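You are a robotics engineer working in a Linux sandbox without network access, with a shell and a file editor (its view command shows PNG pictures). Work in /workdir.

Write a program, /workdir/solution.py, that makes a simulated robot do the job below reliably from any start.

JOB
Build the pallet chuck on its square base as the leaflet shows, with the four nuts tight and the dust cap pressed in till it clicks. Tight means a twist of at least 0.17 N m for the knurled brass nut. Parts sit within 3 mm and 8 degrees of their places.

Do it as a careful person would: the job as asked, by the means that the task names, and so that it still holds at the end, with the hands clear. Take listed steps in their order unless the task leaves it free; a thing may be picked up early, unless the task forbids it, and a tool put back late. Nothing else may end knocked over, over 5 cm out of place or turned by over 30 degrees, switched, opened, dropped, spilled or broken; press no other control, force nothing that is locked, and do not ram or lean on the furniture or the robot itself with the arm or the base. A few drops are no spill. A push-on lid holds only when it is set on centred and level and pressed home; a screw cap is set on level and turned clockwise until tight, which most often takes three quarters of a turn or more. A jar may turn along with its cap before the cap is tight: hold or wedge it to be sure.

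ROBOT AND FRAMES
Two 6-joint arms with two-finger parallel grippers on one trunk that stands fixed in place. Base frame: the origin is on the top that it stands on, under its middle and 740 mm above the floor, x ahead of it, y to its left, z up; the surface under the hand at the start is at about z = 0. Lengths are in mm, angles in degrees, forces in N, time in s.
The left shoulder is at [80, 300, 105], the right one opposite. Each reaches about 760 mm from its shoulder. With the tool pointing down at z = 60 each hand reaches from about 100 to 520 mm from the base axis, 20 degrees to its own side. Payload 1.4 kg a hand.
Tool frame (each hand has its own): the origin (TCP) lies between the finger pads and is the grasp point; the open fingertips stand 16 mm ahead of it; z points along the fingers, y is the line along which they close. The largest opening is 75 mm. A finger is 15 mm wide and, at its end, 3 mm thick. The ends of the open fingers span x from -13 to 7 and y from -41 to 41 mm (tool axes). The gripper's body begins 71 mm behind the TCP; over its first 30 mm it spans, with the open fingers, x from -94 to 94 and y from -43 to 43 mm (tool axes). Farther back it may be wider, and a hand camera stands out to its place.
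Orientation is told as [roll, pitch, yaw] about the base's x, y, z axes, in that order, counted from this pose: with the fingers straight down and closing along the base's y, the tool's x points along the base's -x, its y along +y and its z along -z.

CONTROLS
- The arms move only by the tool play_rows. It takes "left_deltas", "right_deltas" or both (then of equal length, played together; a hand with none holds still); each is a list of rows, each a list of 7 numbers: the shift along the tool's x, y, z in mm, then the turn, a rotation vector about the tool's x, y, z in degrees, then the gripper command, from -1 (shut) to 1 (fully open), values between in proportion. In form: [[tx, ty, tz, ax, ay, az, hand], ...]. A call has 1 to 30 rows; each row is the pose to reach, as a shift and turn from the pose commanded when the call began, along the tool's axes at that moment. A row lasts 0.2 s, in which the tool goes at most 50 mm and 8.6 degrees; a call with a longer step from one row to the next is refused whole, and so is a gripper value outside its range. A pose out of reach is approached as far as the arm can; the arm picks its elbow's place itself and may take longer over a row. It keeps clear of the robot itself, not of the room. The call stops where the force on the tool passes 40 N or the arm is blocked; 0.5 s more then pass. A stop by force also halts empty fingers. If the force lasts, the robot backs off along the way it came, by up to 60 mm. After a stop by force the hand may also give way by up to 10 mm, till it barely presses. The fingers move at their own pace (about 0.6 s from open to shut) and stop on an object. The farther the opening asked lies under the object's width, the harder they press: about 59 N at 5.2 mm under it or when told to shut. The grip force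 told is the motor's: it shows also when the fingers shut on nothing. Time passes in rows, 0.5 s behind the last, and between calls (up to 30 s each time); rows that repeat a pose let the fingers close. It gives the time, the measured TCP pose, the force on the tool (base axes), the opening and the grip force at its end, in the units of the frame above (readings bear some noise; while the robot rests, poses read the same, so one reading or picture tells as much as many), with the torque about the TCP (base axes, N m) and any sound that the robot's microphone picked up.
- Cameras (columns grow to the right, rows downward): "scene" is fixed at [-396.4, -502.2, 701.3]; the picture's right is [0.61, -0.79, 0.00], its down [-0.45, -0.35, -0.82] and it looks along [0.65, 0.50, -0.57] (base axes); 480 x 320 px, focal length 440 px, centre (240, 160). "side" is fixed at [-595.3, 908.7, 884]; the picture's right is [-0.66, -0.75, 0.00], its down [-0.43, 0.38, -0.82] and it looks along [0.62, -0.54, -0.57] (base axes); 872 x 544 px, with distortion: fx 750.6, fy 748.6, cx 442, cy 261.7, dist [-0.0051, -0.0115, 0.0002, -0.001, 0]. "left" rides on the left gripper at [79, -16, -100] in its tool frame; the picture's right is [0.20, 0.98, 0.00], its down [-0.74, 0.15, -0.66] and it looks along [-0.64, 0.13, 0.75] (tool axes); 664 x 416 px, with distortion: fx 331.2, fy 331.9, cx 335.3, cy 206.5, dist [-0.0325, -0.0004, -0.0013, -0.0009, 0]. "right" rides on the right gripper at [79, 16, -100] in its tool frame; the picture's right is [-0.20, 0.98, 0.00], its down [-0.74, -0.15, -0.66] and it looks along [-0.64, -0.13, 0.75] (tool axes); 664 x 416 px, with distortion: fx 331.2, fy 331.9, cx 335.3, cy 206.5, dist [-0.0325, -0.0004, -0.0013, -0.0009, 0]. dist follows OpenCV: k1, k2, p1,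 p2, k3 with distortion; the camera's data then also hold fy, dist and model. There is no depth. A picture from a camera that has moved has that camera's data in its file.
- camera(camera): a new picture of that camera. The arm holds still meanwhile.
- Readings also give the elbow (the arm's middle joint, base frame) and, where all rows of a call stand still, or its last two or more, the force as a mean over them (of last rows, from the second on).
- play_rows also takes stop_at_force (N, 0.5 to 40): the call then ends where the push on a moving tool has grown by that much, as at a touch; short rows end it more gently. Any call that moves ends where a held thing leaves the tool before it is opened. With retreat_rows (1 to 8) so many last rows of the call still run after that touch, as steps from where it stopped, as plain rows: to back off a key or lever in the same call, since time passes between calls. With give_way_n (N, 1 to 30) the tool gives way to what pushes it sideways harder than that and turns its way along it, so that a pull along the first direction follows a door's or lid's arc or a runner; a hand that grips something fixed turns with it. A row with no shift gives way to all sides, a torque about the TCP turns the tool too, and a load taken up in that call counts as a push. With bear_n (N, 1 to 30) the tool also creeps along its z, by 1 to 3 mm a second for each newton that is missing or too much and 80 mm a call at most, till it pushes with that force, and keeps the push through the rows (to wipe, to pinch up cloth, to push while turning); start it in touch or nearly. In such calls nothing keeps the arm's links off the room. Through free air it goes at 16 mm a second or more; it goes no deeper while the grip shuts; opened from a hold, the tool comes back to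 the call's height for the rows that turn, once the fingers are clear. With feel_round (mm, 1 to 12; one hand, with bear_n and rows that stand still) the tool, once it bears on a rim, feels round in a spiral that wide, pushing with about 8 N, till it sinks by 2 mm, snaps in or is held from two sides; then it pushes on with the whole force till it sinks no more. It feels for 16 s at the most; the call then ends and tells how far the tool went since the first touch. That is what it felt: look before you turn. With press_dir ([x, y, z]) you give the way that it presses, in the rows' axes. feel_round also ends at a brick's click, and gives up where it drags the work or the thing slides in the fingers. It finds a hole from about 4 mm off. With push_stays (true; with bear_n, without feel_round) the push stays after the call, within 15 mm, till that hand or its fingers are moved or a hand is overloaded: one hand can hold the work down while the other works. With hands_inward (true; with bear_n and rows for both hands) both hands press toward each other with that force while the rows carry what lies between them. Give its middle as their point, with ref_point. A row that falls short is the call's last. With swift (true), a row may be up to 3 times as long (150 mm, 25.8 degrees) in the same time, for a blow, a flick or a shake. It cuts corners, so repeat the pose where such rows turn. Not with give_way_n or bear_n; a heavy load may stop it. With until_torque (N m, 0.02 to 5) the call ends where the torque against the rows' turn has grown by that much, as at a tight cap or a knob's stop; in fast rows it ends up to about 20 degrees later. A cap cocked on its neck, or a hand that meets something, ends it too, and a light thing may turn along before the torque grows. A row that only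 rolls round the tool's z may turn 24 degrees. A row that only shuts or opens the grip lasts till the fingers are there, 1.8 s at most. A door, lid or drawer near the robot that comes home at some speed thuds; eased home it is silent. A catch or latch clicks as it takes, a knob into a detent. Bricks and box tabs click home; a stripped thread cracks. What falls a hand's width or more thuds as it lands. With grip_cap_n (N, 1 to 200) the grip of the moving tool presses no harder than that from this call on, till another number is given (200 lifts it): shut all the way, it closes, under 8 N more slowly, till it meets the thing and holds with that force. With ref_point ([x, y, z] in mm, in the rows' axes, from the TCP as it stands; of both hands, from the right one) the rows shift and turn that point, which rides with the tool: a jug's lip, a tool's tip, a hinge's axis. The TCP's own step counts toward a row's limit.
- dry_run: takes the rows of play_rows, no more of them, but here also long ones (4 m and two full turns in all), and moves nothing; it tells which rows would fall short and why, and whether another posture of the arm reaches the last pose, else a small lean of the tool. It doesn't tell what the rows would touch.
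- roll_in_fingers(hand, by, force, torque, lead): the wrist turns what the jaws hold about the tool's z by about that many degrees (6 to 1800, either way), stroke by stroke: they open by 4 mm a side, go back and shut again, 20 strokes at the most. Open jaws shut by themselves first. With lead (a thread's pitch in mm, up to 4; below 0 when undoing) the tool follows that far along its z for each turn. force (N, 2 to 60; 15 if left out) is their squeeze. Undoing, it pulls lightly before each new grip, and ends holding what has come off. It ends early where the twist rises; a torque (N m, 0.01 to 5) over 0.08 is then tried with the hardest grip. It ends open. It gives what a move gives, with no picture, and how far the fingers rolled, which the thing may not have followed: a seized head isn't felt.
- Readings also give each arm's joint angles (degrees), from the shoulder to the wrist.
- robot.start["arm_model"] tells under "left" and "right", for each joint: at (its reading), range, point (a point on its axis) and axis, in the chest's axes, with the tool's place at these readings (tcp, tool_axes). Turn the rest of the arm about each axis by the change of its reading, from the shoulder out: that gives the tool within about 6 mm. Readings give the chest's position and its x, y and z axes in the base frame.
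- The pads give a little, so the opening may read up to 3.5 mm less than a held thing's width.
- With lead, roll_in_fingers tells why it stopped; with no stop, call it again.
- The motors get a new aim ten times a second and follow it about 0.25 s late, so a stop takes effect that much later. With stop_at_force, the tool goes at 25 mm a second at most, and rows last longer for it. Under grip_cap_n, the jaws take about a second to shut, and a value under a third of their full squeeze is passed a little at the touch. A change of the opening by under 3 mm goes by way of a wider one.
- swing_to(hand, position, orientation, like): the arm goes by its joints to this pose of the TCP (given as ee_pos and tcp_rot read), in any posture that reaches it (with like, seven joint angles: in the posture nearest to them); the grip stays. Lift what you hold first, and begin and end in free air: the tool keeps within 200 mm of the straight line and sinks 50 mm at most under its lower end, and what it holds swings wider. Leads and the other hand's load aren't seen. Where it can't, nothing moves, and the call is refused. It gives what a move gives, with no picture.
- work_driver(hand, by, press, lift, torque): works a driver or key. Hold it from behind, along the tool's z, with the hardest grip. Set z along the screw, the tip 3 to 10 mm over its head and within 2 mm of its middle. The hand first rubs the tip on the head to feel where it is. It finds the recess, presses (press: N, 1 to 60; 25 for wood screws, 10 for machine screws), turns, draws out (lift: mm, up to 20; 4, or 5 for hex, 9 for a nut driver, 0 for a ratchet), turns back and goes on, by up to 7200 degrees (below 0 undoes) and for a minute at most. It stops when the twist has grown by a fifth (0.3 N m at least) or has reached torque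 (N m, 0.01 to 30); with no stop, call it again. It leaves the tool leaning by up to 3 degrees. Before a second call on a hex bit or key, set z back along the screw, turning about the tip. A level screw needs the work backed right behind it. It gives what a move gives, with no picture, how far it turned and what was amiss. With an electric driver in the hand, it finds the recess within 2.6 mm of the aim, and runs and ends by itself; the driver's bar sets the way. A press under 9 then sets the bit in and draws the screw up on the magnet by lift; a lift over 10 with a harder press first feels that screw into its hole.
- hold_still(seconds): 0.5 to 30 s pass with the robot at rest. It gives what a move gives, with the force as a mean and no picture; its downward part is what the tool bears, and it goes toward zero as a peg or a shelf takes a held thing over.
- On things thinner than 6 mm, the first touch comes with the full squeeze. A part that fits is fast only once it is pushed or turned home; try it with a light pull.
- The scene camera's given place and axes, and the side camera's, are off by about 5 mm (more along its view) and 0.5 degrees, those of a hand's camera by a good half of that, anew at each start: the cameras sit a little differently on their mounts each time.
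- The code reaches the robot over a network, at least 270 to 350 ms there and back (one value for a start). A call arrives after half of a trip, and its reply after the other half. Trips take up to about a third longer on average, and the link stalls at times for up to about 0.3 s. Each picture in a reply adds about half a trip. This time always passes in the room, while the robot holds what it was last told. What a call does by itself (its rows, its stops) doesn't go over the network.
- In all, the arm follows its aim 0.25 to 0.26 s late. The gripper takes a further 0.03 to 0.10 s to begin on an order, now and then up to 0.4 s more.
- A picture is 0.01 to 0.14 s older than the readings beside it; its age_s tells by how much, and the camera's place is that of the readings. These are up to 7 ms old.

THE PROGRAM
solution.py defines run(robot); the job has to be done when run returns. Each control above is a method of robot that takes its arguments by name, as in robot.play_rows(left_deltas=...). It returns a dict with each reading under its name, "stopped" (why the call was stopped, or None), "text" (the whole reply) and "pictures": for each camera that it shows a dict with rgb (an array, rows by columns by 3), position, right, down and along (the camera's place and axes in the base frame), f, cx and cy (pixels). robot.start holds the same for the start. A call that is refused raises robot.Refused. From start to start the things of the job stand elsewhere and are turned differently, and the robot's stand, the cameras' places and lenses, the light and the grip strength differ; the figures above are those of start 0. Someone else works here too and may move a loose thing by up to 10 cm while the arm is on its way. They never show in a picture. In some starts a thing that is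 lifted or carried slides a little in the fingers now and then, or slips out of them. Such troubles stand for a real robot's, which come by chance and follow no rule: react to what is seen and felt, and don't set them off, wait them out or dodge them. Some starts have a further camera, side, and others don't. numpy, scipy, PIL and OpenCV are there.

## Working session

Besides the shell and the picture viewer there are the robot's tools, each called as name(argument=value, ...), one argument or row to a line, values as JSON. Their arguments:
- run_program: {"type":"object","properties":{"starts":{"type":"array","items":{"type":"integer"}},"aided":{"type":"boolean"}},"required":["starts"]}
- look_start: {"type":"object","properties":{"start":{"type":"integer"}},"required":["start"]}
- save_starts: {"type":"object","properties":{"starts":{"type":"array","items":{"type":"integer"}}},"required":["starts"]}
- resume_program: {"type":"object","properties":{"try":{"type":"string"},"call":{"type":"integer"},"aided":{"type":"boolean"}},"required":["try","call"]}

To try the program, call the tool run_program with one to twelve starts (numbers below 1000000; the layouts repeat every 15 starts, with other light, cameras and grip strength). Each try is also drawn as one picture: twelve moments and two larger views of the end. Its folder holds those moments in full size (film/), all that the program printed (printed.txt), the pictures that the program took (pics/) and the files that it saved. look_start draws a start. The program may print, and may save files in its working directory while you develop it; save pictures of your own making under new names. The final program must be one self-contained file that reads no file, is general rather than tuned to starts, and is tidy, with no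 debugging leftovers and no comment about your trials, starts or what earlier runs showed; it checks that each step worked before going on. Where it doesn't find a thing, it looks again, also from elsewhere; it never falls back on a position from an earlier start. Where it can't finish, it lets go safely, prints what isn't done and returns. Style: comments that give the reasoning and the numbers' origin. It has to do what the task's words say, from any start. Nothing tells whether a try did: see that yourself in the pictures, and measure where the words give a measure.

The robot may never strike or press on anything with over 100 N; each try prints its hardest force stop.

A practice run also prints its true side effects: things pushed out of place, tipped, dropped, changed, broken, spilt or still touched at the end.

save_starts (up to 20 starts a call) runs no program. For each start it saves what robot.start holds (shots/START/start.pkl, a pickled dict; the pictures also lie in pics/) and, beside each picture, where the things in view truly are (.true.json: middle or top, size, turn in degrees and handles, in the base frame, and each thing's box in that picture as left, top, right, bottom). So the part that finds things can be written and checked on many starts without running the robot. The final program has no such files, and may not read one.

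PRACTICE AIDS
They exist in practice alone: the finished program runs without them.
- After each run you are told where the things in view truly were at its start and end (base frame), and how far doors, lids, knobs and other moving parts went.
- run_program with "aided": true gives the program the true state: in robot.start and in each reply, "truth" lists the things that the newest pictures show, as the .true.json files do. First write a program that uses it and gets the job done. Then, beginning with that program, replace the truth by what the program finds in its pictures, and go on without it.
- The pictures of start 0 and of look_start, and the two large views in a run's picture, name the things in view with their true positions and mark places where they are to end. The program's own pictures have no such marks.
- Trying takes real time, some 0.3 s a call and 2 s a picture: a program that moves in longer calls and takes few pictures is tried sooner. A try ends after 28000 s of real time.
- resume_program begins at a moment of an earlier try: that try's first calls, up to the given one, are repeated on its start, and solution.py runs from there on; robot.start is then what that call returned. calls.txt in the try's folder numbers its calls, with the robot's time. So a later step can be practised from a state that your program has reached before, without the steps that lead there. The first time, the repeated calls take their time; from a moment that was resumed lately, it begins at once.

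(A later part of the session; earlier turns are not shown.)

```bash
cd /workdir; grep -vE " (base|pick|held|down|above|stroke) " runs/014_start0/log.txt | sed 's/lag.*F/F/' | cut -c1-200 | head -150; grep -m4 " stroke " runs/014_start0/log.txt
```

```text
459 CHECKPOINT real 1 sim 0
459 PLAN nut 0.79 left [346.1 243.5] 0.00 22
461 the nut is not where it was
467 FOUND nut 1.34 [438.6 229.4]
467 CHECKPOINT real 21 sim 805
467 PLAN nut 1.09 left [181.3 -63.5] 0.00 22
473 grip [0.9 0.1 2.2 0. 0.7 0.5] F[-2. 6. 0.] w20.8
492 done 0.75 0.92 [ 0.6 -0.4 0.4 -0.3 0.7 -0.2]
492 CHECKPOINT real 80 sim 843
492 PLAN nut 1.29 left [438.6 229.4] 0.00 22
498 grip [ 1.1 -0.5 1.1 0.1 0.3 -0. ] F[1. 0. 0.] w20.9
514 done 0.69 0.92 [ 0.1 0.3 0.5 -1.3 -0.3 -0. ]
514 CHECKPOINT real 129 sim 875
514 PLAN nut 1.69 left [304.1 -51. ] 0.00 22
522 grip [-0.6 0.6 -0.1 -0. 0.1 -0.1] F[1. 0. 1.] w21.0
541 done 0.67 0.97 [ 0.5 0.3 1.4 -2.1 -2. 0. ]
541 CHECKPOINT real 186 sim 912
541 PLAN nut 3.54 left [230.6 65.3] 0.00 22
547 grip [-0.5 -0.4 1.8 0.3 0.1 0.1] F[ 1. -1. -1.] w21.1
567 done 0.69 0.98 [-0.7 -0. 0.4 -0.3 2.5 -0.3]
567 CHECKPOINT real 251 sim 954
567 STROKE left 21 0.00
569 nut 0.69 1.00 76.47 957.40
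577 nut 0.74 1.00 74.76 979.10
584 nut 0.71 1.00 73.28 1000.00
591 nut 0.72 1.00 71.89 1020.20
598 nut 0.72 1.00 70.77 1038.50
601 nut 0.71 1.00 70.41 1045.30
604 nut 0.71 1.00 70.59 1049.70
607 nut 0.65 1.00 70.38 1055.20
610 nut 0.69 1.00 70.65 1059.70
613 nut 0.64 1.00 70.31 1065.70
614 CHECKPOINT real 508 sim 1068
614 STROKE left 21 0.00
616 nut 0.69 1.00 75.18 1070.50
625 nut 0.72 1.00 73.36 1093.60
632 nut 0.68 1.00 71.75 1114.50
639 nut 0.64 1.00 71.03 1132.10
642 nut 0.67 1.00 71.10 1139.30
647 nut 0.67 1.00 70.84 1150.60
650 nut 0.65 1.00 70.79 1157.70
653 nut 0.68 1.00 70.73 1164.20
656 nut 0.71 1.00 70.74 1170.50
659 nut 0.69 1.00 70.93 1176.80
662 nut 0.69 1.00 70.74 1184.60
665 nut 0.68 1.00 70.75 1191.50
668 nut 0.70 1.00 70.74 1198.50
671 nut 0.67 1.00 70.79 1204.80
674 nut 0.68 1.00 70.75 1211.80
677 nut 0.68 1.00 70.80 1218.60
680 nut 0.68 1.00 70.76 1225.30
683 nut 0.68 1.00 70.71 1232.70
686 nut 0.68 1.00 70.61 1239.50
689 nut 0.66 1.00 70.67 1245.80
692 nut 0.70 1.00 70.76 1251.90
695 nut 0.67 1.00 70.67 1259.10
698 nut 0.69 1.00 70.78 1265.20
701 nut 0.65 1.00 70.65 1271.90
704 nut 0.66 1.00 70.72 1278.50
707 nut 0.70 1.00 70.66 1285.20
710 nut 0.68 1.00 70.70 1291.20
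713 nut 0.64 1.00 70.63 1298.20
716 nut 0.68 1.00 70.82 1304.70
719 nut 0.69 1.00 70.82 1311.80
722 nut 0.70 1.00 70.76 1319.20
725 nut 0.66 1.00 70.74 1325.90
728 nut 0.69 1.00 70.84 1332.50
731 nut 0.66 1.00 70.71 1340.40
734 nut 0.69 1.00 70.85 1346.90
737 nut 0.68 1.00 70.69 1354.00
740 nut 0.67 1.00 70.69 1360.20
743 nut 0.67 1.00 70.79 1367.10
746 nut 0.68 1.00 70.76 1374.20
749 nut 0.70 1.00 70.70 1381.70
752 nut 0.71 1.00 70.83 1388.50
755 nut 0.69 1.00 70.86 1396.10
758 nut 0.68 1.00 70.73 1403.80
761 nut 0.68 1.00 70.59 1410.40
764 nut 0.65 1.00 70.73 1415.90
767 nut 0.68 1.00 70.75 1422.70
770 nut 0.71 1.00 70.81 1429.10
773 nut 0.68 1.00 70.65 1435.90
776 nut 0.64 1.00 70.55 1442.30
779 nut 0.64 1.00 70.63 1448.00
782 nut 0.68 1.00 70.68 1454.60
785 nut 0.70 1.00 70.78 1460.60
788 nut 0.65 1.00 70.60 1467.50
789 CHECKPOINT real 1571 sim 1470
789 STROKE left 21 0.00
791 nut 0.65 1.00 76.08 1472.20
801 nut 0.69 1.00 74.62 1496.50
808 nut 0.66 1.00 72.98 1517.00
815 nut 0.69 1.00 71.49 1537.20
820 nut 0.63 1.00 70.38 1550.90
823 nut 0.64 1.00 70.40 1555.20
826 nut 0.63 1.00 70.22 1559.70
827 CHECKPOINT real 1824 sim 1562
827 STROKE left 15 8.00
829 nut 0.73 1.00 76.77 1564.90
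838 nut 0.69 1.00 75.71 1584.30
845 nut 0.68 1.00 74.70 1601.00
852 nut 0.71 1.00 73.97 1617.80
859 nut 0.70 1.00 73.17 1635.00
866 nut 0.68 1.00 72.35 1651.40
873 nut 0.67 1.00 71.53 1668.00
880 nut 0.63 1.00 70.78 1684.80
883 nut 0.68 1.00 70.73 1691.20
886 nut 0.67 1.00 70.73 1697.00
889 nut 0.66 1.00 70.79 1703.00
892 nut 0.68 1.00 70.64 1709.70
895 nut 0.66 1.00 70.68 1715.70
898 nut 0.67 1.00 70.66 1721.80
901 nut 0.66 1.00 70.71 1727.90
904 nut 0.68 1.00 70.77 1733.80
907 nut 0.67 1.00 70.70 1739.80
910 nut 0.67 1.00 70.67 1746.00
913 nut 0.68 1.00 70.64 1751.90
916 nut 0.67 1.00 70.79 1758.40
919 nut 0.66 1.00 70.75 1764.40
922 nut 0.66 1.00 70.72 1771.10
925 nut 0.69 1.00 70.68 1777.10
928 nut 0.69 1.00 70.66 1783.10
931 nut 0.67 1.00 70.69 1789.30
934 nut 0.67 1.00 70.63 1795.20
937 nut 0.67 1.00 70.80 1801.80
940 nut 0.65 1.00 70.69 1807.90
943 nut 0.66 1.00 70.63 1813.90
946 nut 0.67 1.00 70.73 1820.00
949 nut 0.66 1.00 70.62 1825.90
952 nut 0.65 1.00 70.71 1832.10
955 nut 0.68 1.00 70.69 1838.00
958 nut 0.66 1.00 70.72 1843.90
961 nut 0.66 1.00 70.62 1850.40
964 nut 0.69 1.00 70.75 1856.20
967 nut 0.67 1.00 70.65 1862.40
970 nut 0.67 1.00 70.63 1868.70
973 nut 0.66 1.00 70.76 1875.20
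976 nut 0.67 1.00 70.65 1881.20
979 nut 0.70 1.00 70.79 1887.70
982 nut 0.69 1.00 70.58 1893.80
985 nut 0.68 1.00 70.68 1900.00
988 nut 0.68 1.00 70.63 1906.00
991 nut 0.67 1.00 70.57 1912.20
994 nut 0.68 1.00 70.70 1918.00
995 CHECKPOINT real 2705 sim 1920
995 STROKE left 21 0.00
997 nut 0.67 1.00 70.43 1922.80
1002 twist 20 0 [2. 6. 6.] 0.69 F[-1. 1. -2.] w20.9
1003 twist 20 1 [ 6. 7. 15.] 1.36 F[-2. 2. -3.] w20.8
1004 twist 20 2 [ 4. 5. 15.] 1.24 F[-1. 1. -3.] w21.0
571 stroke [-5. 9. -4.] lag[-0.3 -0.1 1.2] F[-0. 1. 2.] w20.8 962.70
573 stroke [-4. 7. 4.] lag[0.3 0.6 0.9] F[ 0. -2. 2.] w20.4 969.30
575 stroke [-12. 5. 2.] lag[-0.6 0.4 0.8] F[-0. -0. 2.] w20.4 975.80
578 stroke [-11. 0. 4.] lag[1.2 0.9 0.7] F[ 1. -0. 0.] w20.8 983.50
```

```bash
cd /workdir; wc -l src/*.py dev/*.py
```

```text
  101 src/a_geom.py
  135 src/b_parts.py
  260 src/c_vision.py
  285 src/d_arm.py
  293 src/e_bench.py
  278 src/f_job.py
   10 dev/build.py
   51 dev/e1.py
   73 dev/e2.py
   19 dev/ex.py
   33 dev/kin.py
   43 dev/lib.py
   10 dev/mont.py
   21 dev/show.py
   67 dev/tail.py
  129 dev/vis.py
 1808 total
```

```bash
cd /workdir; cat src/a_geom.py src/b_parts.py
```

```text
"""Builds the pallet chuck on its base in the leaflet's order: seal, six springs, barrel,
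piston, ball cage, cover, four nuts, four key blocks, dust cap.

The arms' readings are off by centimetres and degrees, while the fits have under a
millimetre of play. So everything rests on the hand cameras: the edges of a solid model of
each part are fitted to the pictures. Those fits calibrate the arms, find the parts, tell
how a part lies in the fingers, steer it to its seat and check that it got there.

Lengths are in mm, angles in degrees, forces in N. A pose is a 4 x 4 matrix.
"""
import cmath
import copy
import math
from collections import namedtuple
from operator import itemgetter

import cv2
import numpy as np
from scipy.ndimage import distance_transform_edt, map_coordinates
from scipy.spatial import ConvexHull
from scipy.spatial.transform import Rotation

# ------------------------------------------------------------------------------ geometry

UP = np.array([0., 0., 1.])
DOWN = np.diag([-1., 1., -1., 1.])  # the tool at roll = pitch = yaw = 0
norm = np.linalg.norm
first = itemgetter(0)


def shift(x=0., y=0., z=0.):
    pose = np.eye(4)
    pose[:3, 3] = x, y, z
    return pose


def turn(x=0., y=0., z=0.):
    """The turn by a rotation vector."""
    pose = np.eye(4)
    pose[:3, :3] = cv2.Rodrigues(np.radians([float(x), y, z]))[0]
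    return pose


def step(six):
    """The pose for three numbers of shift and three of rotation vector."""
    pose = turn(*six[3:6])
    pose[:3, 3] = six[:3]
    return pose


def inv(pose):
    back = np.eye(4)
    back[:3, :3] = pose[:3, :3].T
    back[:3, 3] = -back[:3, :3] @ pose[:3, 3]
    return back


def between(start, end):
    """The six numbers for which start @ step(six) is end."""
    pose = inv(start) @ end
    return np.r_[pose[:3, 3], Rotation.from_matrix(pose[:3, :3]).as_rotvec(degrees=True)]


def apply(pose, points):
    return np.asarray(points, float) @ pose[:3, :3].T + pose[:3, 3]


def about(point, rotation):
    """A rotation in the base's axes, made about a point."""
    return shift(*point) @ rotation @ shift(*-np.asarray(point))


def unit(vectors):
    return vectors / np.maximum(norm(vectors, axis=-1, keepdims=True), 1e-9)


def wrap(angle, period=360.):
    return (angle + period / 2) % period - period / 2


def bearing(vector):
    return math.degrees(math.atan2(vector[1], vector[0]))


def yaw_of(pose):
    return bearing(pose[:, 0])


def tilt_of(pose):
    return math.degrees(math.acos(np.clip(pose[2, 2], -1, 1)))


def upright(pose, z):
    """The same place and heading, standing level at the height z."""
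    return shift(*pose[:2, 3], z) @ turn(z=yaw_of(pose))


class Trouble(Exception):
    """A step did not go as planned; whoever catches this looks again and retries."""


# --------------------------------------------------------------------------------- parts

# An upright prism, solid or cut in from above: round with the radius a, or a box of half
# sizes a and b. A bevel sets the upper rim back into the material.
Prism = namedtuple('Prism', 'solid low high a b x y bevel', defaults=(0, 0, 0, 0))


class Shape:
    """A solid made of prisms, with points along its edges."""
    MARCH = np.r_[np.geomspace(.6, 8, 8), np.arange(10, 120, 3)]  # steps along a sight line

    def __init__(self, *prisms):
        self.prisms = prisms
        self.height = max(p.high for p in prisms)
        self.radius = max(math.hypot(p.a, p.b) for p in prisms)
        # Lower rims lie in shadow, so they weigh less.
        self.rims = np.vstack([self.rim(p, p.high, -p.bevel if p.solid else p.bevel, 1)
                               + self.rim(p, p.low, 0, .3) for p in prisms])

    @staticmethod
    def rim(p, z, wider, weight):
        """Rows of point, tangent and weight round a prism."""
        a, b = p.a + wider, p.b + wider
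        if p.b:
            rows = [(a * (i - j * u), b * (j + i * u), -j, i)
                    for i, j in ((1, 0), (0, 1), (-1, 0), (0, -1))
                    for u in np.linspace(-.85, .85, int(4 + (b if i else a) / 2))]
        else:
            rows = [(a * math.cos(t), a * math.sin(t), -math.sin(t), math.cos(t))
                    for t in np.linspace(0, 2 * math.pi, int(10 + 1.8 * a), endpoint=False)]
        return [(p.x + x, p.y + y, z, u, v, 0, weight) for x, y, u, v in rows]

    def edges(self, eye):
        """The rows of all rims and upright outlines that can be seen from a point."""
        rows = []
        for p in (p for p in self.prisms if p.solid):
            if p.b:  # the big plates' corners are rounded off and give no edge
                feet = [(i * p.a, j * p.b) for i in (1, -1) for j in (1, -1) if p.a < 30]
            else:
                far, way = cmath.polar(complex(eye[0] - p.x, eye[1] - p.y))
                half = math.acos(p.a / max(far, p.a))
                feet = [(p.a * math.cos(t), p.a * math.sin(t)) for t in (way + half, way - half)]
            heights = np.linspace(p.low, p.high, int(3 + (p.high - p.low) / 2.5))[1:-1]
            rows += [(p.x + x, p.y + y, z, 0, 0, 1, 1) for x, y in feet for z in heights]
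        rows = np.vstack([self.rims, *rows])
        return rows[~self.hides(rows[:, :3], eye)]

    def hides(self, points, eye):
        lines = points[:, None] + unit(eye - points)[:, None] * self.MARCH[:, None]
        x, y, z = np.ascontiguousarray(lines.transpose(2, 0, 1), np.float32)
        inside = np.zeros(x.shape, bool)
        for p in self.prisms:
            u, v = x - p.x, y - p.y
            hit = (abs(u) < p.a) & (abs(v) < p.b) if p.b else u * u + v * v < p.a ** 2
            hit &= z > p.low
            inside = inside | hit & (z < p.high) if p.solid else inside & ~hit
        return inside.any(1)

    def distance(self, points):
        """How far points lie outside the solid prisms."""
        x, y, z = np.moveaxis(points, -1, 0)
        return np.min([np.maximum(np.maximum(abs(x - p.x) - p.a, abs(y - p.y) - p.b) if p.b
                                  else np.hypot(x - p.x, y - p.y) - p.a,
                                  np.maximum(z - p.high, p.low - z))
                       for p in self.prisms if p.solid], 0)


class Stack(list):
    """Several (shape, pose) that act as one shape."""

    def edges(self, eye):
        rows = []
        for shape, pose in self:
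            own = shape.edges(apply(inv(pose), eye))
            rows.append(np.c_[apply(pose, own[:, :3]), own[:, 3:6] @ pose[:3, :3].T, own[:, 6]])
        rows = np.vstack(rows)
        return rows[~self.hides(rows[:, :3], eye)]

    def hides(self, points, eye):
        hidden = np.zeros(len(points), bool)
        for shape, pose in self:
            hidden |= shape.hides(apply(inv(pose), points), apply(inv(pose), eye))
        return hidden

    def distance(self, points):
        return np.min([shape.distance(apply(inv(pose), points)) for shape, pose in self], 0)


def tube(height, outer, inner, bevel=0.):
    return Shape(Prism(1, 0, height, outer, bevel=bevel), Prism(0, 0, height, inner, bevel=bevel))


# All sizes were measured in close views of the parts. A part's frame is under its middle.
POCKETS = [apply(turn(z=60 * i), (22, 0, 0))[:2] for i in range(6)]
STUDS = [(52, 52), (-52, -52), (52, -52), (-52, 52)]  # crosswise, as nuts are tightened
SLOTS = [(10.4, 6.4, 45, 0), (10.4, 6.4, -45, 0), (6.4, 10.4, 0, 45), (6.4, 10.4, 0, -45)]

# period: the turn after which a part looks the same (0 if it is round). rests: the height
# at which it is laid out. bands: level rings (height, inner and outer radius) with the
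# colour that shows there, or with '-' the colour that does not.
Kind = namedtuple('Kind', 'name count period rests shape bands')
BASE = Kind('base', 1, 180, 0,
            Shape(Prism(1, 2.4, 22, 65, 65, bevel=.3), Prism(1, 22, 32, 33.45),
                  *(Prism(0, 8, 32, 6.67, 0, *xy) for xy in POCKETS),
                  *(Prism(1, 22, 81.2, 3, 0, *xy, 1) for xy in STUDS)),
            ((32, 0, 30, 'grey'), (22, 42, 60, 'black'), (32, 0, 12, '-black'),
             (22, 105, 115, '-black')))
SEAL = Kind('seal', 1, 0, 12, tube(4, 48.9, 34.6), ((4, 37, 47, 'red'), (4, 15, 27, '-red')))
SPRING = Kind('spring', 6, 0, 0, tube(25, 6, 3.9),
              ((23, 0, 5, 'yellow'), (3, 0, 5, 'yellow'), (12, 10, 18, 'wood')))
BARREL = Kind('barrel', 1, 0, 0,
              Shape(Prism(1, 1.5, 34, 49, bevel=.25), Prism(0, 1.5, 32.5, 34.45)),
              ((34, 37, 47, 'grey'), (34, 52, 60, 'wood')))
PISTON = Kind('piston', 1, 0, 0,
              Shape(Prism(1, 1, 8.7, 33.5, bevel=.6), Prism(1, 9.3, 24.7, 14, bevel=.35),
                    Prism(0, 9.3, 24.5, 9, bevel=.4)),
              ((9, 18, 31, 'grey'), (9, 38, 46, 'wood')))
CAGE = Kind('ball cage', 1, 0, 0, tube(17.8, 20, 14.8, .25),
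            ((17, 15, 19, 'yellow'), (3, 15, 19, 'yellow'), (9, 26, 32, 'wood')))
COVER = Kind('cover', 1, 90, 0,
             Shape(Prism(1, 0, 10, 65, 65), Prism(1, 10, 24.8, 29, bevel=.3),
                   Prism(0, 0, 24.3, 21.2, bevel=.7),
                   *(Prism(0, 0, 10, 3.6, 0, *xy) for xy in STUDS),
                   *(Prism(0, 3, 10, *slot) for slot in SLOTS)),
             ((10, 42, 62, 'teal'), (25, 22, 28, '-teal'), (10, 80, 95, 'wood')))
NUT = Kind('nut', 4, 0, 0, tube(14, 11, 3.5, .4),
           ((10, 4, 10, 'yellow'), (2, 4, 10, 'yellow'), (7, 17, 23, 'wood')))
KEY = Kind('key block', 4, 180, 0, Shape(Prism(1, .5, 26.6, 9.9, 5.9, bevel=.5)),
           ((27, 0, 5, 'grey'), (27, 14, 22, 'wood')))
CAP = Kind('dust cap', 1, 0, 0,
           Shape(Prism(1, 8, 9.7, 24.7), Prism(1, 9.7, 24.7, 10.9, bevel=.5)),
           ((10, 0, 22, 'orange'), (10, 30, 36, 'wood')))
KINDS = (BASE, COVER, SEAL, BARREL, PISTON, CAP, CAGE, NUT, SPRING, KEY)  # large to small
```

```bash
cd /workdir; cat src/c_vision.py
```

```text
# -------------------------------------------------------------------------------- vision

# A finger's outline in the tool frame, with y counted from its pad.
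FINGER = np.array([(-49.6, 1.4, -38), (-5.4, -.9, 13), (7.8, -.9, 13), (7.8, 1.9, 13),
                   (8.3, 6.4, -14.1), (8.6, 23.1, -55)])
FINGER_ROOT = np.array([(8.6, 25, -58), (8.6, 0, -58), (-20, 22, -71), (-20, 0, -71),
                        (-66, 0, -60)])
PALM = np.array([(x, y, z) for x in (-80, -18) for y in (-68, 68) for z in (-58, -85)])

# score: how well the model's edges run along the picture's, from -1 to 1. shown: the share
# of them that is in view. weight: the inverse covariance of the pose.
Fit = namedtuple('Fit', 'pose score shown weight')


def fingers(points, opening):
    return [(points + [0, opening / 2, 0]) * [1, side, 1] for side in (1, -1)]


class Hull:
    """A convex body that can hide edges."""

    def __init__(self, corners):
        self.faces = ConvexHull(corners).equations

    def hides(self, points, eye):
        lines = points[:, None] + unit(eye - points)[:, None] * Shape.MARCH[2:, None]
        return ((lines @ self.faces[:, :3].T + self.faces[:, 3]).max(2) < .6).any(1)


def ramp(values, zero, one):
    return np.clip((values - zero) / (one - zero), 0, 1)


def sample(image, pixels, outside=0.):
    pixels = pixels.astype(np.float32)
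    return cv2.remap(image, pixels[..., 0], pixels[..., 1], cv2.INTER_LINEAR,
                     borderValue=(outside,) * 3)


def square(half, spacing):
    """A level grid of points round the origin."""
    ticks = np.arange(-round(half / spacing), round(half / spacing) + 1) * spacing
    return np.stack(np.meshgrid(ticks, ticks, [0.], indexing='ij'), -1)[:, :, 0]


class View:
    """One picture of a hand camera. pose is the camera's, and may be corrected later."""

    def __init__(self, picture, pose, wood=None):
        self.pose, self.shot = pose, None
        self.focal = picture['f'], picture.get('fy', picture['f'])
        self.centre = picture['cx'] - .5, picture['cy'] - .5  # pixel middles are whole numbers
        self.distortion = [float(k) for k in picture.get('dist', np.zeros(5))]
        self.rgb = picture['rgb']
        rgb = self.rgb.astype(np.float32)
        self.open = np.zeros(rgb.shape[:2], np.float32)  # 1 where nothing is in the way
        self.open[3:-3, 3:-3] = 1
        # Blur acts on the light itself, so only there does an edge stay in its place.
        self.light = cv2.GaussianBlur((rgb / 255) ** 2.2, (0, 0), .6)
        self.grain = self.directions(cv2.GaussianBlur(2 * np.sqrt(rgb), (0, 0), .6))
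        red, green, blue = np.moveaxis(np.log(cv2.GaussianBlur(rgb, (0, 0), .8) + 8), 2, 0)
        tints = np.dstack([red - green, green - blue, green])
        self.wood = self.find_wood(tints, wood)
        self.colours = self.classify(*np.moveaxis(tints - self.wood, 2, 0))

    @staticmethod
    def directions(image):
        """Each pixel's edge direction as a doubled angle, of length 1 for any clear edge."""
        gx, gy = cv2.Sobel(image, -1, 1, 0), cv2.Sobel(image, -1, 0, 1)
        xx, yy, xy = (gx * gx).sum(2), (gy * gy).sum(2), (gx * gy).sum(2)
        return np.dstack([yy - xx, -2 * xy]) / (xx + yy + 40)[..., None]

    def tinted(self, kind):
        """The picture to fit a kind in. A spring's coils make false edges, so for springs
        it holds only what is yellower than the wood, with the gaps filled."""
        if kind is not SPRING:
            return self
        view = copy.copy(self)
        yellow = self.light[..., 1] - self.light[..., 2] * math.exp(2.2 * self.wood[1] + .15)
        yellow = cv2.morphologyEx(np.maximum(yellow, .001), cv2.MORPH_CLOSE,
                                  cv2.getStructuringElement(cv2.MORPH_ELLIPSE, (9, 9)))
        view.light = np.dstack([yellow] * 3)
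        view.grain = self.directions(cv2.GaussianBlur(25 * view.light ** .45, (0, 0), .6))
        return view

    @staticmethod
    def find_wood(tints, known):
        """The wooden top's tint: the commonest warm one. It tells the colour cast, which
        stays for a camera, and the exposure, which doesn't."""
        tints = tints[:300:5, ::5].reshape(-1, 3)  # the rows beyond look at the wall
        warmth = tints[:, 0] + tints[:, 1]
        wood = known.copy() if known is not None else np.median(
            tints[warmth >= .6 * np.percentile(warmth, 88)], 0)
        for _ in range(6):
            near = tints[norm(tints[:, :2] - wood[:2], axis=1) < .07]
            if len(near) > 50:
                free = slice(0 if known is None else 2, 3)
                wood[free] = np.median(near, 0)[free]
        return wood

    @staticmethod
    def classify(a, b, shade):
        """Soft colour masks from log(red / green), log(green / blue) and log(green),
        each counted from the wood's."""
        grey = ramp(a + b, -.1, -.22) * ramp(a, -.45, -.33)
        return {'grey': grey, 'black': grey * ramp(shade, .1, -.6),
                'wood': ramp(abs(a + b - .03), .19, .13) * ramp(abs(a - b), .2, .12),
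                'yellow': ramp(b - a, .08, .22) * ramp(b, .05, .2),
                'orange': ramp(a, .12, .25) * ramp(b, -.05, .1) * ramp(b - a, .45, .25),
                'red': ramp(a - b, .25, .45), 'teal': ramp(a, -.28, -.42)}

    def project(self, points):
        x, y, z = np.moveaxis(apply(inv(self.pose), points).astype(np.float32), -1, 0)
        x, y = x / np.maximum(z, .01), y / np.maximum(z, .01)
        k1, k2, p1, p2 = self.distortion[:4]
        r = x * x + y * y
        near = r < 3  # the lens's formula holds only about as far as the picture reaches
        gain = 1 + near * (k1 * r + k2 * r * r + 2 * (p1 * y + p2 * x))
        return np.stack([(x * gain + near * r * p2) * self.focal[0] + self.centre[0],
                         (y * gain + near * r * p1) * self.focal[1] + self.centre[1]], -1)

    def block_hand(self, opening):
        """Leaves out what the gripper covers; for a pose that is in the tool frame."""
        for body in (*fingers(np.vstack([FINGER, FINGER_ROOT]), opening), PALM):
            hull = cv2.convexHull(self.project(body).round().astype(np.int32))
            cv2.fillConvexPoly(self.open, hull, 0)
            cv2.polylines(self.open, [hull], True, 0, 7)

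    def unblocked(self):
        """The same picture with the fingers left in, for what lies between them."""
        view = copy.copy(self)
        view.open = np.pad(np.ones_like(self.open[3:-3, 3:-3]), 3)
        return view

    def edges(self, shape, pose, others=()):
        """The shape's edge rows that show in the picture, and their share of all.
        others are the (shape, pose) of what may hide them."""
        eye = self.pose[:3, 3]
        rows = shape.edges(apply(inv(pose), eye))
        points = apply(pose, rows[:, :3])
        shown = sample(self.open, self.project(points[None]))[0] > .9
        shown &= ~Stack(others).hides(points, eye)
        return rows[shown], np.average(shown, weights=rows[:, 6])

    def trace(self, rows, pose):
        """The pixels of edge rows and the edges' directions there."""
        pixels = self.project(apply(pose, rows[:, :3]))
        return pixels, unit(self.project(apply(pose, rows[:, :3] + .3 * rows[:, 3:6])) - pixels)

    def agreement(self, rows, pose, shifts, grain):
        """The score of edge rows for each of some shifts of their pose."""
        u, v = self.trace(rows, pose)[1].T
        wanted = np.c_[u * u - v * v, 2 * u * v] * rows[:, 6:] / rows[:, 6].sum()
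        found = sample(grain, self.project(apply(pose, rows[:, :3]) + shifts[:, None]))
        return np.tensordot(found, wanted)

    def snap(self, rows, pose, reach):
        """Looks across each edge, up to reach pixels, for the picture's own edge."""
        pixels, along = self.trace(rows, pose)
        across = along[:, ::-1] * [1, -1]
        ticks = np.arange(-reach - 1, reach + 1.1, .5)
        lines = pixels[:, None] + across[:, None] * ticks[:, None]
        light = sum(sample(self.light, lines + along[:, None] * k) for k in (-1, 0, 1)) / 3
        light /= (light.mean(1, keepdims=True) + .01) ** .75
        slope = norm(light[:, 2:] - light[:, :-2], axis=2)
        before, here, after = slope[:, :-2], slope[:, 1:-1], slope[:, 2:]
        peaks = (here > before) * (here >= after) * here
        best = np.argmax(peaks * np.exp(-.5 * (ticks[2:-2] / reach) ** 2), 1)
        before, here, after, peak = (values[np.arange(len(best)), best]
                                     for values in (before, here, after, peaks))
        offset = ticks[best + 2] + .25 * (after - before) / np.maximum(
            2 * here - before - after, 1e-6) * (peak > 0)
        return pixels + across * offset[:, None], across, ramp(peak, .04, .12) * rows[:, 6]

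    def align(self, rows, pose, prior, spread, reaches):
        """Moves a pose till its edge rows lie on the picture's; a robust Gauss-Newton fit.
        spread: the standard deviations of the pose about prior, in its own axes."""
        stiffness = np.diag(np.power(spread, -2.))
        for reach in reaches:
            found, across, trust = self.snap(rows, pose, reach)
            tried = np.array([apply(pose @ step(six), rows[:, :3]) for six in .05 * np.eye(7, 6)])
            *moved, miss = ((self.project(tried) - found) * across).sum(2)
            slopes = (moved - miss).T / .05
            away, change = between(prior, pose), np.zeros(6)
            for power in (1, 1, 2, 2, 2):
                share = trust / (1 + ((miss + slopes @ change) / (.4 + reach / 4)) ** 2) ** power
                weight = slopes.T * share @ slopes
                change = -np.linalg.solve(weight + stiffness,
                                          slopes.T @ (share * miss) + stiffness @ away)
            pose = pose @ step(change)
        return pose, weight

    def fit(self, shape, prior, spread, others=(), start=None, reaches=(4, 3, 2, 2)):
        pose = prior if start is None else start
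        rows, shown = self.edges(shape, pose, others)
        if len(rows) < 8:
            return Fit(pose, 0., 0., np.zeros((6, 6)))
        pose, weight = self.align(rows, pose, prior, spread, reaches)
        return Fit(pose, self.agreement(rows, pose, np.zeros((1, 3)), self.grain)[0],
                   shown, weight)

    def search(self, shape, poses, shifts, spread, others=(), tries=1, reaches=(3, 2, 2)):
        """Tries each pose at each shift, and fits the shape from the best few."""
        grain, starts = cv2.GaussianBlur(self.grain, (0, 0), 1.2), []
        shifts = shifts.reshape(-1, 3)
        for pose in poses:
            rows = self.edges(shape, pose, others)[0]
            if len(rows) >= 8:
                scores = self.agreement(rows, pose, shifts, grain)
                starts.append((scores.max(), shift(*shifts[scores.argmax()]) @ pose))
        starts.sort(key=lambda start: -start[0])
        return max((self.fit(shape, start, spread, others, reaches=reaches)
                    for _, start in starts[:tries]), key=lambda fit: fit.score,
                   default=Fit(poses[0], 0., 0., np.zeros((6, 6))))

    def likeness(self, kind, points, spacing):
        """How well the colours suit a part at each point of a grid, from 0 to 1."""
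        likeness = 1
        for z, inner, outer, colour in kind.bands:
            pixels = self.project(points + [0, 0, z])
            seen = sample(self.open, pixels)
            match = sample(self.colours[colour.lstrip('-')], pixels)
            radii = norm(square(outer, spacing), axis=2)
            band = np.float32((radii >= inner) & (radii <= outer))
            share, seen = (cv2.filter2D(image, -1, band / band.sum())
                           for image in (seen * abs(colour.startswith('-') - match), seen))
            likeness = likeness * share / np.maximum(seen, .5)
        return likeness

    def spots(self, kind, middle, half):
        """The places in a level square whose colours suit a part best."""
        spacing = 2 if kind.shape.radius < 25 else 3
        points = square(half + 1.5 * kind.shape.radius + 10, spacing) + middle
        likeness = self.likeness(kind, points, spacing)
        size = 1 + 2 * int(max(10, kind.shape.radius / 2) / spacing)
        peaks = (likeness >= cv2.dilate(likeness, np.ones((size, size)))) & (likeness > .2)
        peaks &= abs(points - middle).max(2) <= half
        order = np.argsort(-likeness[peaks])[:kind.count + 3]
        return list(zip(points[peaks][order], likeness[peaks][order]))

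    def locate(self, kind, spot, others=()):
        """The best fit of a part that stands near a spot, at any heading."""
        far = norm(spot - self.pose[:3, 3])
        headings = range(0, kind.period or 1, 15 if kind is KEY else 6)
        return self.search(kind.shape, [shift(*spot) @ turn(z=yaw) for yaw in headings],
                           square(5 + kind.shape.radius / 8, min(1.25, far / 250)),
                           (5, 5, .7 + far / 200, .4, .4, 8), others, tries=2)

    def detect(self, kind, others):
        """Every (merit, fit) of what looks like a part of this kind on the top."""
        found = []
        middle = np.r_[self.pose[:2, 3] + 170 * unit(self.pose[:2, 2]), kind.rests]
        for spot, likeness in self.spots(kind, middle, 350):
            if norm(spot - self.pose[:3, 3]) < 560:  # a spring is 7 pixels wide there
                fit = self.locate(kind, spot, others)
                if fit.score > .4 and fit.shown > .4:
                    found.append((fit.score * min(1, likeness + .3), fit))
        return found
```

```bash
cd /workdir; cat src/d_arm.py
```

```text
# ---------------------------------------------------------------------------------- arms

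class Linkage:
    """Closed-form kinematics of one arm, with the sizes from the robot's arm model.

    A posture q is (swing, shoulder, elbow, wrist pitch, wrist lean, roll). It is zero with
    the upper arm upright, the forearm ahead and the fingers down; the joints turn about
    z, y, y, y, x and z. Points in the arm's plane are complex: height + i * reach.
    """
    AXES = np.eye(3)[[2, 1, 1, 1, 0, 2]]
    ZERO = np.array([0., 0., 90., 90., 90., 0.])  # the joints' readings in that posture

    def __init__(self, model, chest):
        real = [i for i, axis in enumerate(model['axis']) if any(axis)]
        at, limits, points, axes = (np.array(model[key], float)[real]
                                    for key in ('at', 'range', 'point', 'axis'))
        moved, joints, signs = shift(*chest), [], []
        for point, axis, angle, own in zip(points, axes, self.ZERO - at, self.AXES):
            joints.append(apply(moved, point))
            signs.append(np.sign(moved[:3, :3] @ axis @ own))
            moved = moved @ about(point, turn(*unit(axis) * angle))
        self.limits = np.sort((limits - self.ZERO[:, None]) * np.array(signs)[:, None]).T
        self.limits[0, 2] = -62  # the elbow is straight, and so of no use, at -76
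        self.foot = joints[0] * [1, 1, 0]
        wrist = np.r_[joints[5][:2], joints[4][2]]  # where the last two axes cross
        self.hand = shift(*apply(moved, model['tcp']) - wrist) @ DOWN
        plane = [complex(p[2], p[0] - self.foot[0]) for p in (*joints[1:4], wrist)]
        self.links = np.diff(plane, prepend=0)

    def joints(self, q):
        """The shoulder, the elbow, the wrist's pitch joint and the wrist's centre."""
        plane = np.cumsum(self.links * np.exp(1j * np.radians(np.cumsum([0, *q[1:4]]))))
        swing = math.radians(q[0])
        return self.foot + np.array([plane.imag * math.cos(swing),
                                     plane.imag * math.sin(swing), plane.real]).T

    def forward(self, q):
        pose = turn(z=q[0]) @ turn(y=q[1] + q[2] + q[3]) @ turn(x=q[4]) @ turn(z=q[5])
        pose[:3, 3] = self.joints(q)[3]
        return pose @ self.hand

    def inverse(self, pose):
        """The elbow-up posture, whatever the joints' limits; None if it is too far."""
        wrist = pose @ inv(self.hand)
        x, y, z = wrist[:3, 3] - self.foot
        swing = bearing((x, y))
        rest = turn(z=-swing) @ wrist
        pitch = math.atan2(rest[0, 2], rest[2, 2])
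        mount, upper, fore, last = self.links
        span = complex(z, math.hypot(x, y)) - mount - last * cmath.exp(1j * pitch)
        cosine = (abs(span) ** 2 + abs(upper) ** 2 - abs(fore) ** 2) / (2 * abs(span * upper))
        if abs(cosine) >= 1:
            return None
        shoulder = cmath.phase(span / upper) - math.acos(cosine)
        forearm = cmath.phase((span - upper * cmath.exp(1j * shoulder)) / fore)
        return np.array([swing, *np.degrees([
            shoulder, forearm - shoulder, pitch - forearm,
            -math.asin(max(-1, min(1, rest[1, 2]))), math.atan2(rest[1, 0], rest[1, 1])])])

    def margin(self, q):
        """How far a posture is from the nearest joint limit."""
        return -90. if q is None else min((q - self.limits[0]).min(), (self.limits[1] - q).min())


class Flaws:
    """How an arm truly lies, given its motors' posture. Its numbers are fitted to pictures."""
    # Usual value and spread of: the six joints' zeros, the sag of the four joints that bear
    # weight, the swing's backlash, the foot's shift and tilt, the fingertips' shift, and
    # the camera's turn about them.
    USUAL, SPREAD = np.array(
        [(0, .5), (0, .8), (0, 1), (0, 3), (0, 2), (0, 3), (.3, .3), (.25, .4), (.6, .5), (.75, .4),
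         (.1, .05), (0, 1.5), (0, 1.5), (1, 1.5), (0, .25), (-.65, .35),
         (0, .6), (0, .6), (-.7, 1), (0, .3), (0, .3), (0, .3)]).T

    def __init__(self, linkage, home, numbers):
        self.linkage, self.home, self.numbers = linkage, home, numbers
        self.zeros, self.sags, self.backlash, foot, tilt, tips, camera = np.split(
            numbers, [6, 10, 11, 14, 16, 19])
        self.foot, self.tips, self.camera = turn(*tilt), shift(*tips), turn(*camera)
        # The reading of the TCP's place is right in the home posture.
        off = linkage.forward(home) - self.tool(home)
        self.foot = shift(*off[:3, 3] + foot) @ self.foot

    def changed(self, change):
        return Flaws(self.linkage, self.home, self.numbers + change)

    def bends(self, q):
        """By how much each joint is off: sag goes with the level lever of what it bears."""
        upper, fore, hand, lean, roll = np.radians([*np.cumsum(q[1:4]), *q[4:]])
        wrist = -math.sin(hand) - .1 * math.cos(roll)
        elbow = math.cos(fore - .24) + .3 * wrist
        levers = (.9 * math.sin(upper) + .55 * elbow, elbow, wrist,
                  .2 * math.sin(roll) - math.sin(lean))
        return self.zeros + [0, *self.sags * levers, 0]

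    def tool(self, q, slack=0.):
        """slack, from -1 to 1, is where the swing's motor stands in its backlash."""
        q = q + self.bends(q)
        q[:1] -= slack * self.backlash
        return self.foot @ self.linkage.forward(q) @ self.tips

    def posture(self, tool):
        """The motors' posture for a true pose of the tool, or None if it is out of reach."""
        true = self.linkage.inverse(inv(self.foot) @ tool @ inv(self.tips))
        if true is None:
            return None
        q = true - self.bends(true - self.bends(true))
        return q if self.linkage.margin(q) > 1 else None


class Arm:
    """One arm with its camera. Callers deal in true poses of the tool, or in postures."""

    def __init__(self, robot, name):
        self.robot, self.name, self.reply = robot, name, robot.start
        self.side = 1 if name == 'left' else -1
        self.linkage = Linkage(robot.start['arm_model'][name], robot.start['chest position'])
        self.q = self.aim = self.linkage.inverse(self.read())  # as read, and as commanded
        self.flaws = Flaws(self.linkage, self.q, Flaws.USUAL)
        self.slack, self.hang = 0., np.zeros(6)
        self.in_step = True  # whether aim is just what the robot holds as its command
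        self.asked, self.force = 75., 200  # the opening and the squeeze that the fingers are told
        self.held = None  # the Thing in the fingers, with its pose in the tool frame
        self.find_camera(robot.start['pictures'][name])

    def read(self):
        pose = shift(*self.reply[self.name + '_ee_pos'])
        pose[:3, :3] = Rotation.from_euler('xyz', self.reply[self.name + '_tcp_rot'],
                                           degrees=True).as_matrix()
        return pose @ DOWN

    @property
    def tool(self):
        return self.flaws.tool(self.q, self.slack)

    @property
    def opening(self):
        return self.reply[self.name + '_gripper_width']

    def find_camera(self, picture):
        """The camera sits up to 7 mm off its given place; the open fingers show where."""
        given = shift(*picture['position'])
        given[:3, :3] = Rotation.from_matrix(
            np.transpose([picture[axis] for axis in ('right', 'down', 'along')])).as_matrix()
        view = View(picture, inv(self.read()) @ given)
        rows = np.array([(*a + (b - a) * t, *unit(b - a), 1)
                         for line in fingers(FINGER, self.opening) for a, b in zip(line, line[1:])
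                         for t in np.linspace(0, 1, int(3 + norm(b - a) / 3.5))[1:-1]])
        shifts = np.vstack([square(10, .75).reshape(-1, 3) + z * UP for z in range(-14, 15, 2)])
        shifts = shifts @ view.pose[:3, :3].T
        scores = view.agreement(rows, np.eye(4), shifts, cv2.GaussianBlur(view.grain, (0, 0), 1.5))
        seen, _ = view.align(rows, shift(*shifts[scores.argmax()]), np.eye(4),
                             (8, 8, 8, .5, .5, .5), (6, 4, 3, 2, 2))
        self.mount = view.pose = shift(*-seen[:3, 3]) @ view.pose
        view.block_hand(0)
        self.window = view  # in the tool frame: what shows past the shut fingers

    def camera(self, q, slack, flaws):
        return flaws.tool(q, slack) @ flaws.camera @ self.mount

    def look(self):
        picture = self.robot.camera(camera=self.name)['pictures'][self.name]
        view = View(picture, self.mount, self.window.wood)
        view.block_hand(self.opening)
        view.shot = Shot(self, self.q, self.slack)
        view.pose = view.shot.pose()
        return view

    def note(self, reply):
        """Takes in the readings of a reply."""
        self.reply, before = reply, self.q
        q = self.linkage.inverse(self.read())
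        self.q = self.aim if q is None else q
        self.slack = np.clip(self.slack + (self.q[0] - before[0]) / .1, -1, 1)

    def steps(self, postures, pace=45, sweep=8):
        """Postures from the first to the last, near enough to each other to be rows."""
        steps = []
        for a, b in zip(postures, postures[1:]):
            poses = [self.linkage.forward(q) for q in np.linspace(a, b, 6)]
            sixes = 5 * np.array([between(*pair) for pair in zip(poses, poses[1:])])
            count = max(norm(sixes[:, :3], axis=1).max() / pace,
                        norm(sixes[:, 3:], axis=1).max() / sweep)
            steps += list(np.linspace(a, b, 2 + int(count))[1:])
        return steps

    def play(self, postures, pace=45, swift=False):
        """Goes through postures; pace is the way per row."""
        steps = self.steps([self.aim, *postures], pace, 25 if swift else 8)
        for begin in range(0, len(steps), 30):
            start, some = self.linkage.forward(self.aim), steps[begin:begin + 30]
            rows = [[*map(float, between(start, self.linkage.forward(q))),
                     float(self.asked / 37.5 - 1)] for q in some]
            try:
                reply = self.robot.play_rows(**{self.name + '_deltas': rows},
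                                             grip_cap_n=self.force, swift=swift)
            except self.robot.Refused as refusal:
                raise Trouble(f'a move was refused: {refusal}') from None
            self.aim = some[-1]
            self.note(reply)
            if reply['stopped'] or 'out of reach' in reply['text']:
                self.aim, self.in_step = self.q, False
                raise Trouble(f'the {self.name} arm stopped short: {reply["stopped"]}')

    def fall_in_step(self):
        """Rows count from the last command, which a stop changes; swing_to sets it anew."""
        pose = self.linkage.forward(self.aim)
        angles = Rotation.from_matrix((pose @ DOWN)[:3, :3]).as_euler('xyz', degrees=True)
        try:
            self.note(self.robot.swing_to(
                hand=self.name, position=pose[:3, 3].tolist(), orientation=angles.tolist(),
                like=list(self.reply[self.name + '_joint angles'])))
            self.in_step = True
        except self.robot.Refused:
            pass  # the command is only a little off, and the next journey tries again

    def reach(self, tool):
        q = self.flaws.posture(tool)
        if q is None:
            raise Trouble(f'{tool[:3, 3].round()} is out of the {self.name} arm\'s reach')
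        return q

    def eased(self, tool):
        """The posture for a pose, with the fingers tilted outward if it takes that."""
        axis = np.cross(unit((tool[:3, 3] - self.linkage.foot) * [1, 1, 0]), UP)
        for tilt in range(0, 50, 3):
            q = self.flaws.posture(about(tool[:3, 3], turn(*axis * tilt)) @ tool)
            if q is not None:
                return q
        return None

    def perch(self, swing, radius, roll, z=170):
        """The posture with the fingers down at a place given from the arm's own foot."""
        return self.eased(shift(*self.linkage.foot) @ turn(z=swing) @ shift(radius, 0, z)
                          @ turn(z=roll) @ DOWN)

    def hang_free(self):
        """Notes by how much the arm, with its load, hangs off its command in free air."""
        self.hang = self.aim - self.q

    def line(self, tool, pace=20):
        """Goes straight to a pose. What the arm now lies off its command is made up for, but
        only 4 mm more than in free air: more is no friction but a touch, and would press."""
        start = self.tool
        six = between(start, tool)
        lag = self.linkage.forward(self.aim) - self.linkage.forward(self.q + self.hang)
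        trim = self.hang + (self.aim - self.q - self.hang) * 4 / max(4, norm(lag[:3, 3]))
        trim[:1] += self.slack * self.flaws.backlash
        shares = np.linspace(0, 1, 2 + int(max(norm(six[:3]) / 12, norm(six[3:]) / 7)))[1:-1]
        way = [self.flaws.posture(start @ step(six * share)) for share in shares]
        self.play([q + trim for q in way + [self.reach(tool)] * 2 if q is not None], pace)

    def settle(self, tool, tolerance):
        """The joints stick and slip by a millimetre, so corrects till the readings agree."""
        for tries in range(7):
            if norm((tool - self.tool)[:3, 3] * [1, 1, .4]) < tolerance * (1 + tries / 8):
                break
            self.line(tool)

    def rub(self, tool, radius):
        """Circles round a pose in a widening spiral. Sideways the arm is as soft as
        0.2 N/mm, so a part that finds its hole meanwhile stays in it."""
        way = [self.flaws.posture(shift(*apply(turn(z=45 * i), (radius * min(1, .3 + i / 18), 0, 0)))
                                  @ tool) for i in range(20)] + [self.reach(tool)] * 2
        self.play([q + self.hang for q in way if q is not None])

    def grip(self, opening, force=200):
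        self.asked, self.force = min(opening, 75.), force
        self.play([self.aim])


class Shot:
    """Where an arm stood for a picture."""

    def __init__(self, arm, q, slack):
        self.arm, self.q, self.slack = arm, q, slack
        back = inv(self.pose())
        # How the camera moves, in its own frame, with a hundredth of each of the flaws.
        self.nudges = np.array([back @ arm.camera(q, slack, arm.flaws.changed(change))
                                for change in .01 * np.eye(len(Flaws.USUAL))])

    def pose(self):
        return self.arm.camera(self.q, self.slack, self.arm.flaws)
```

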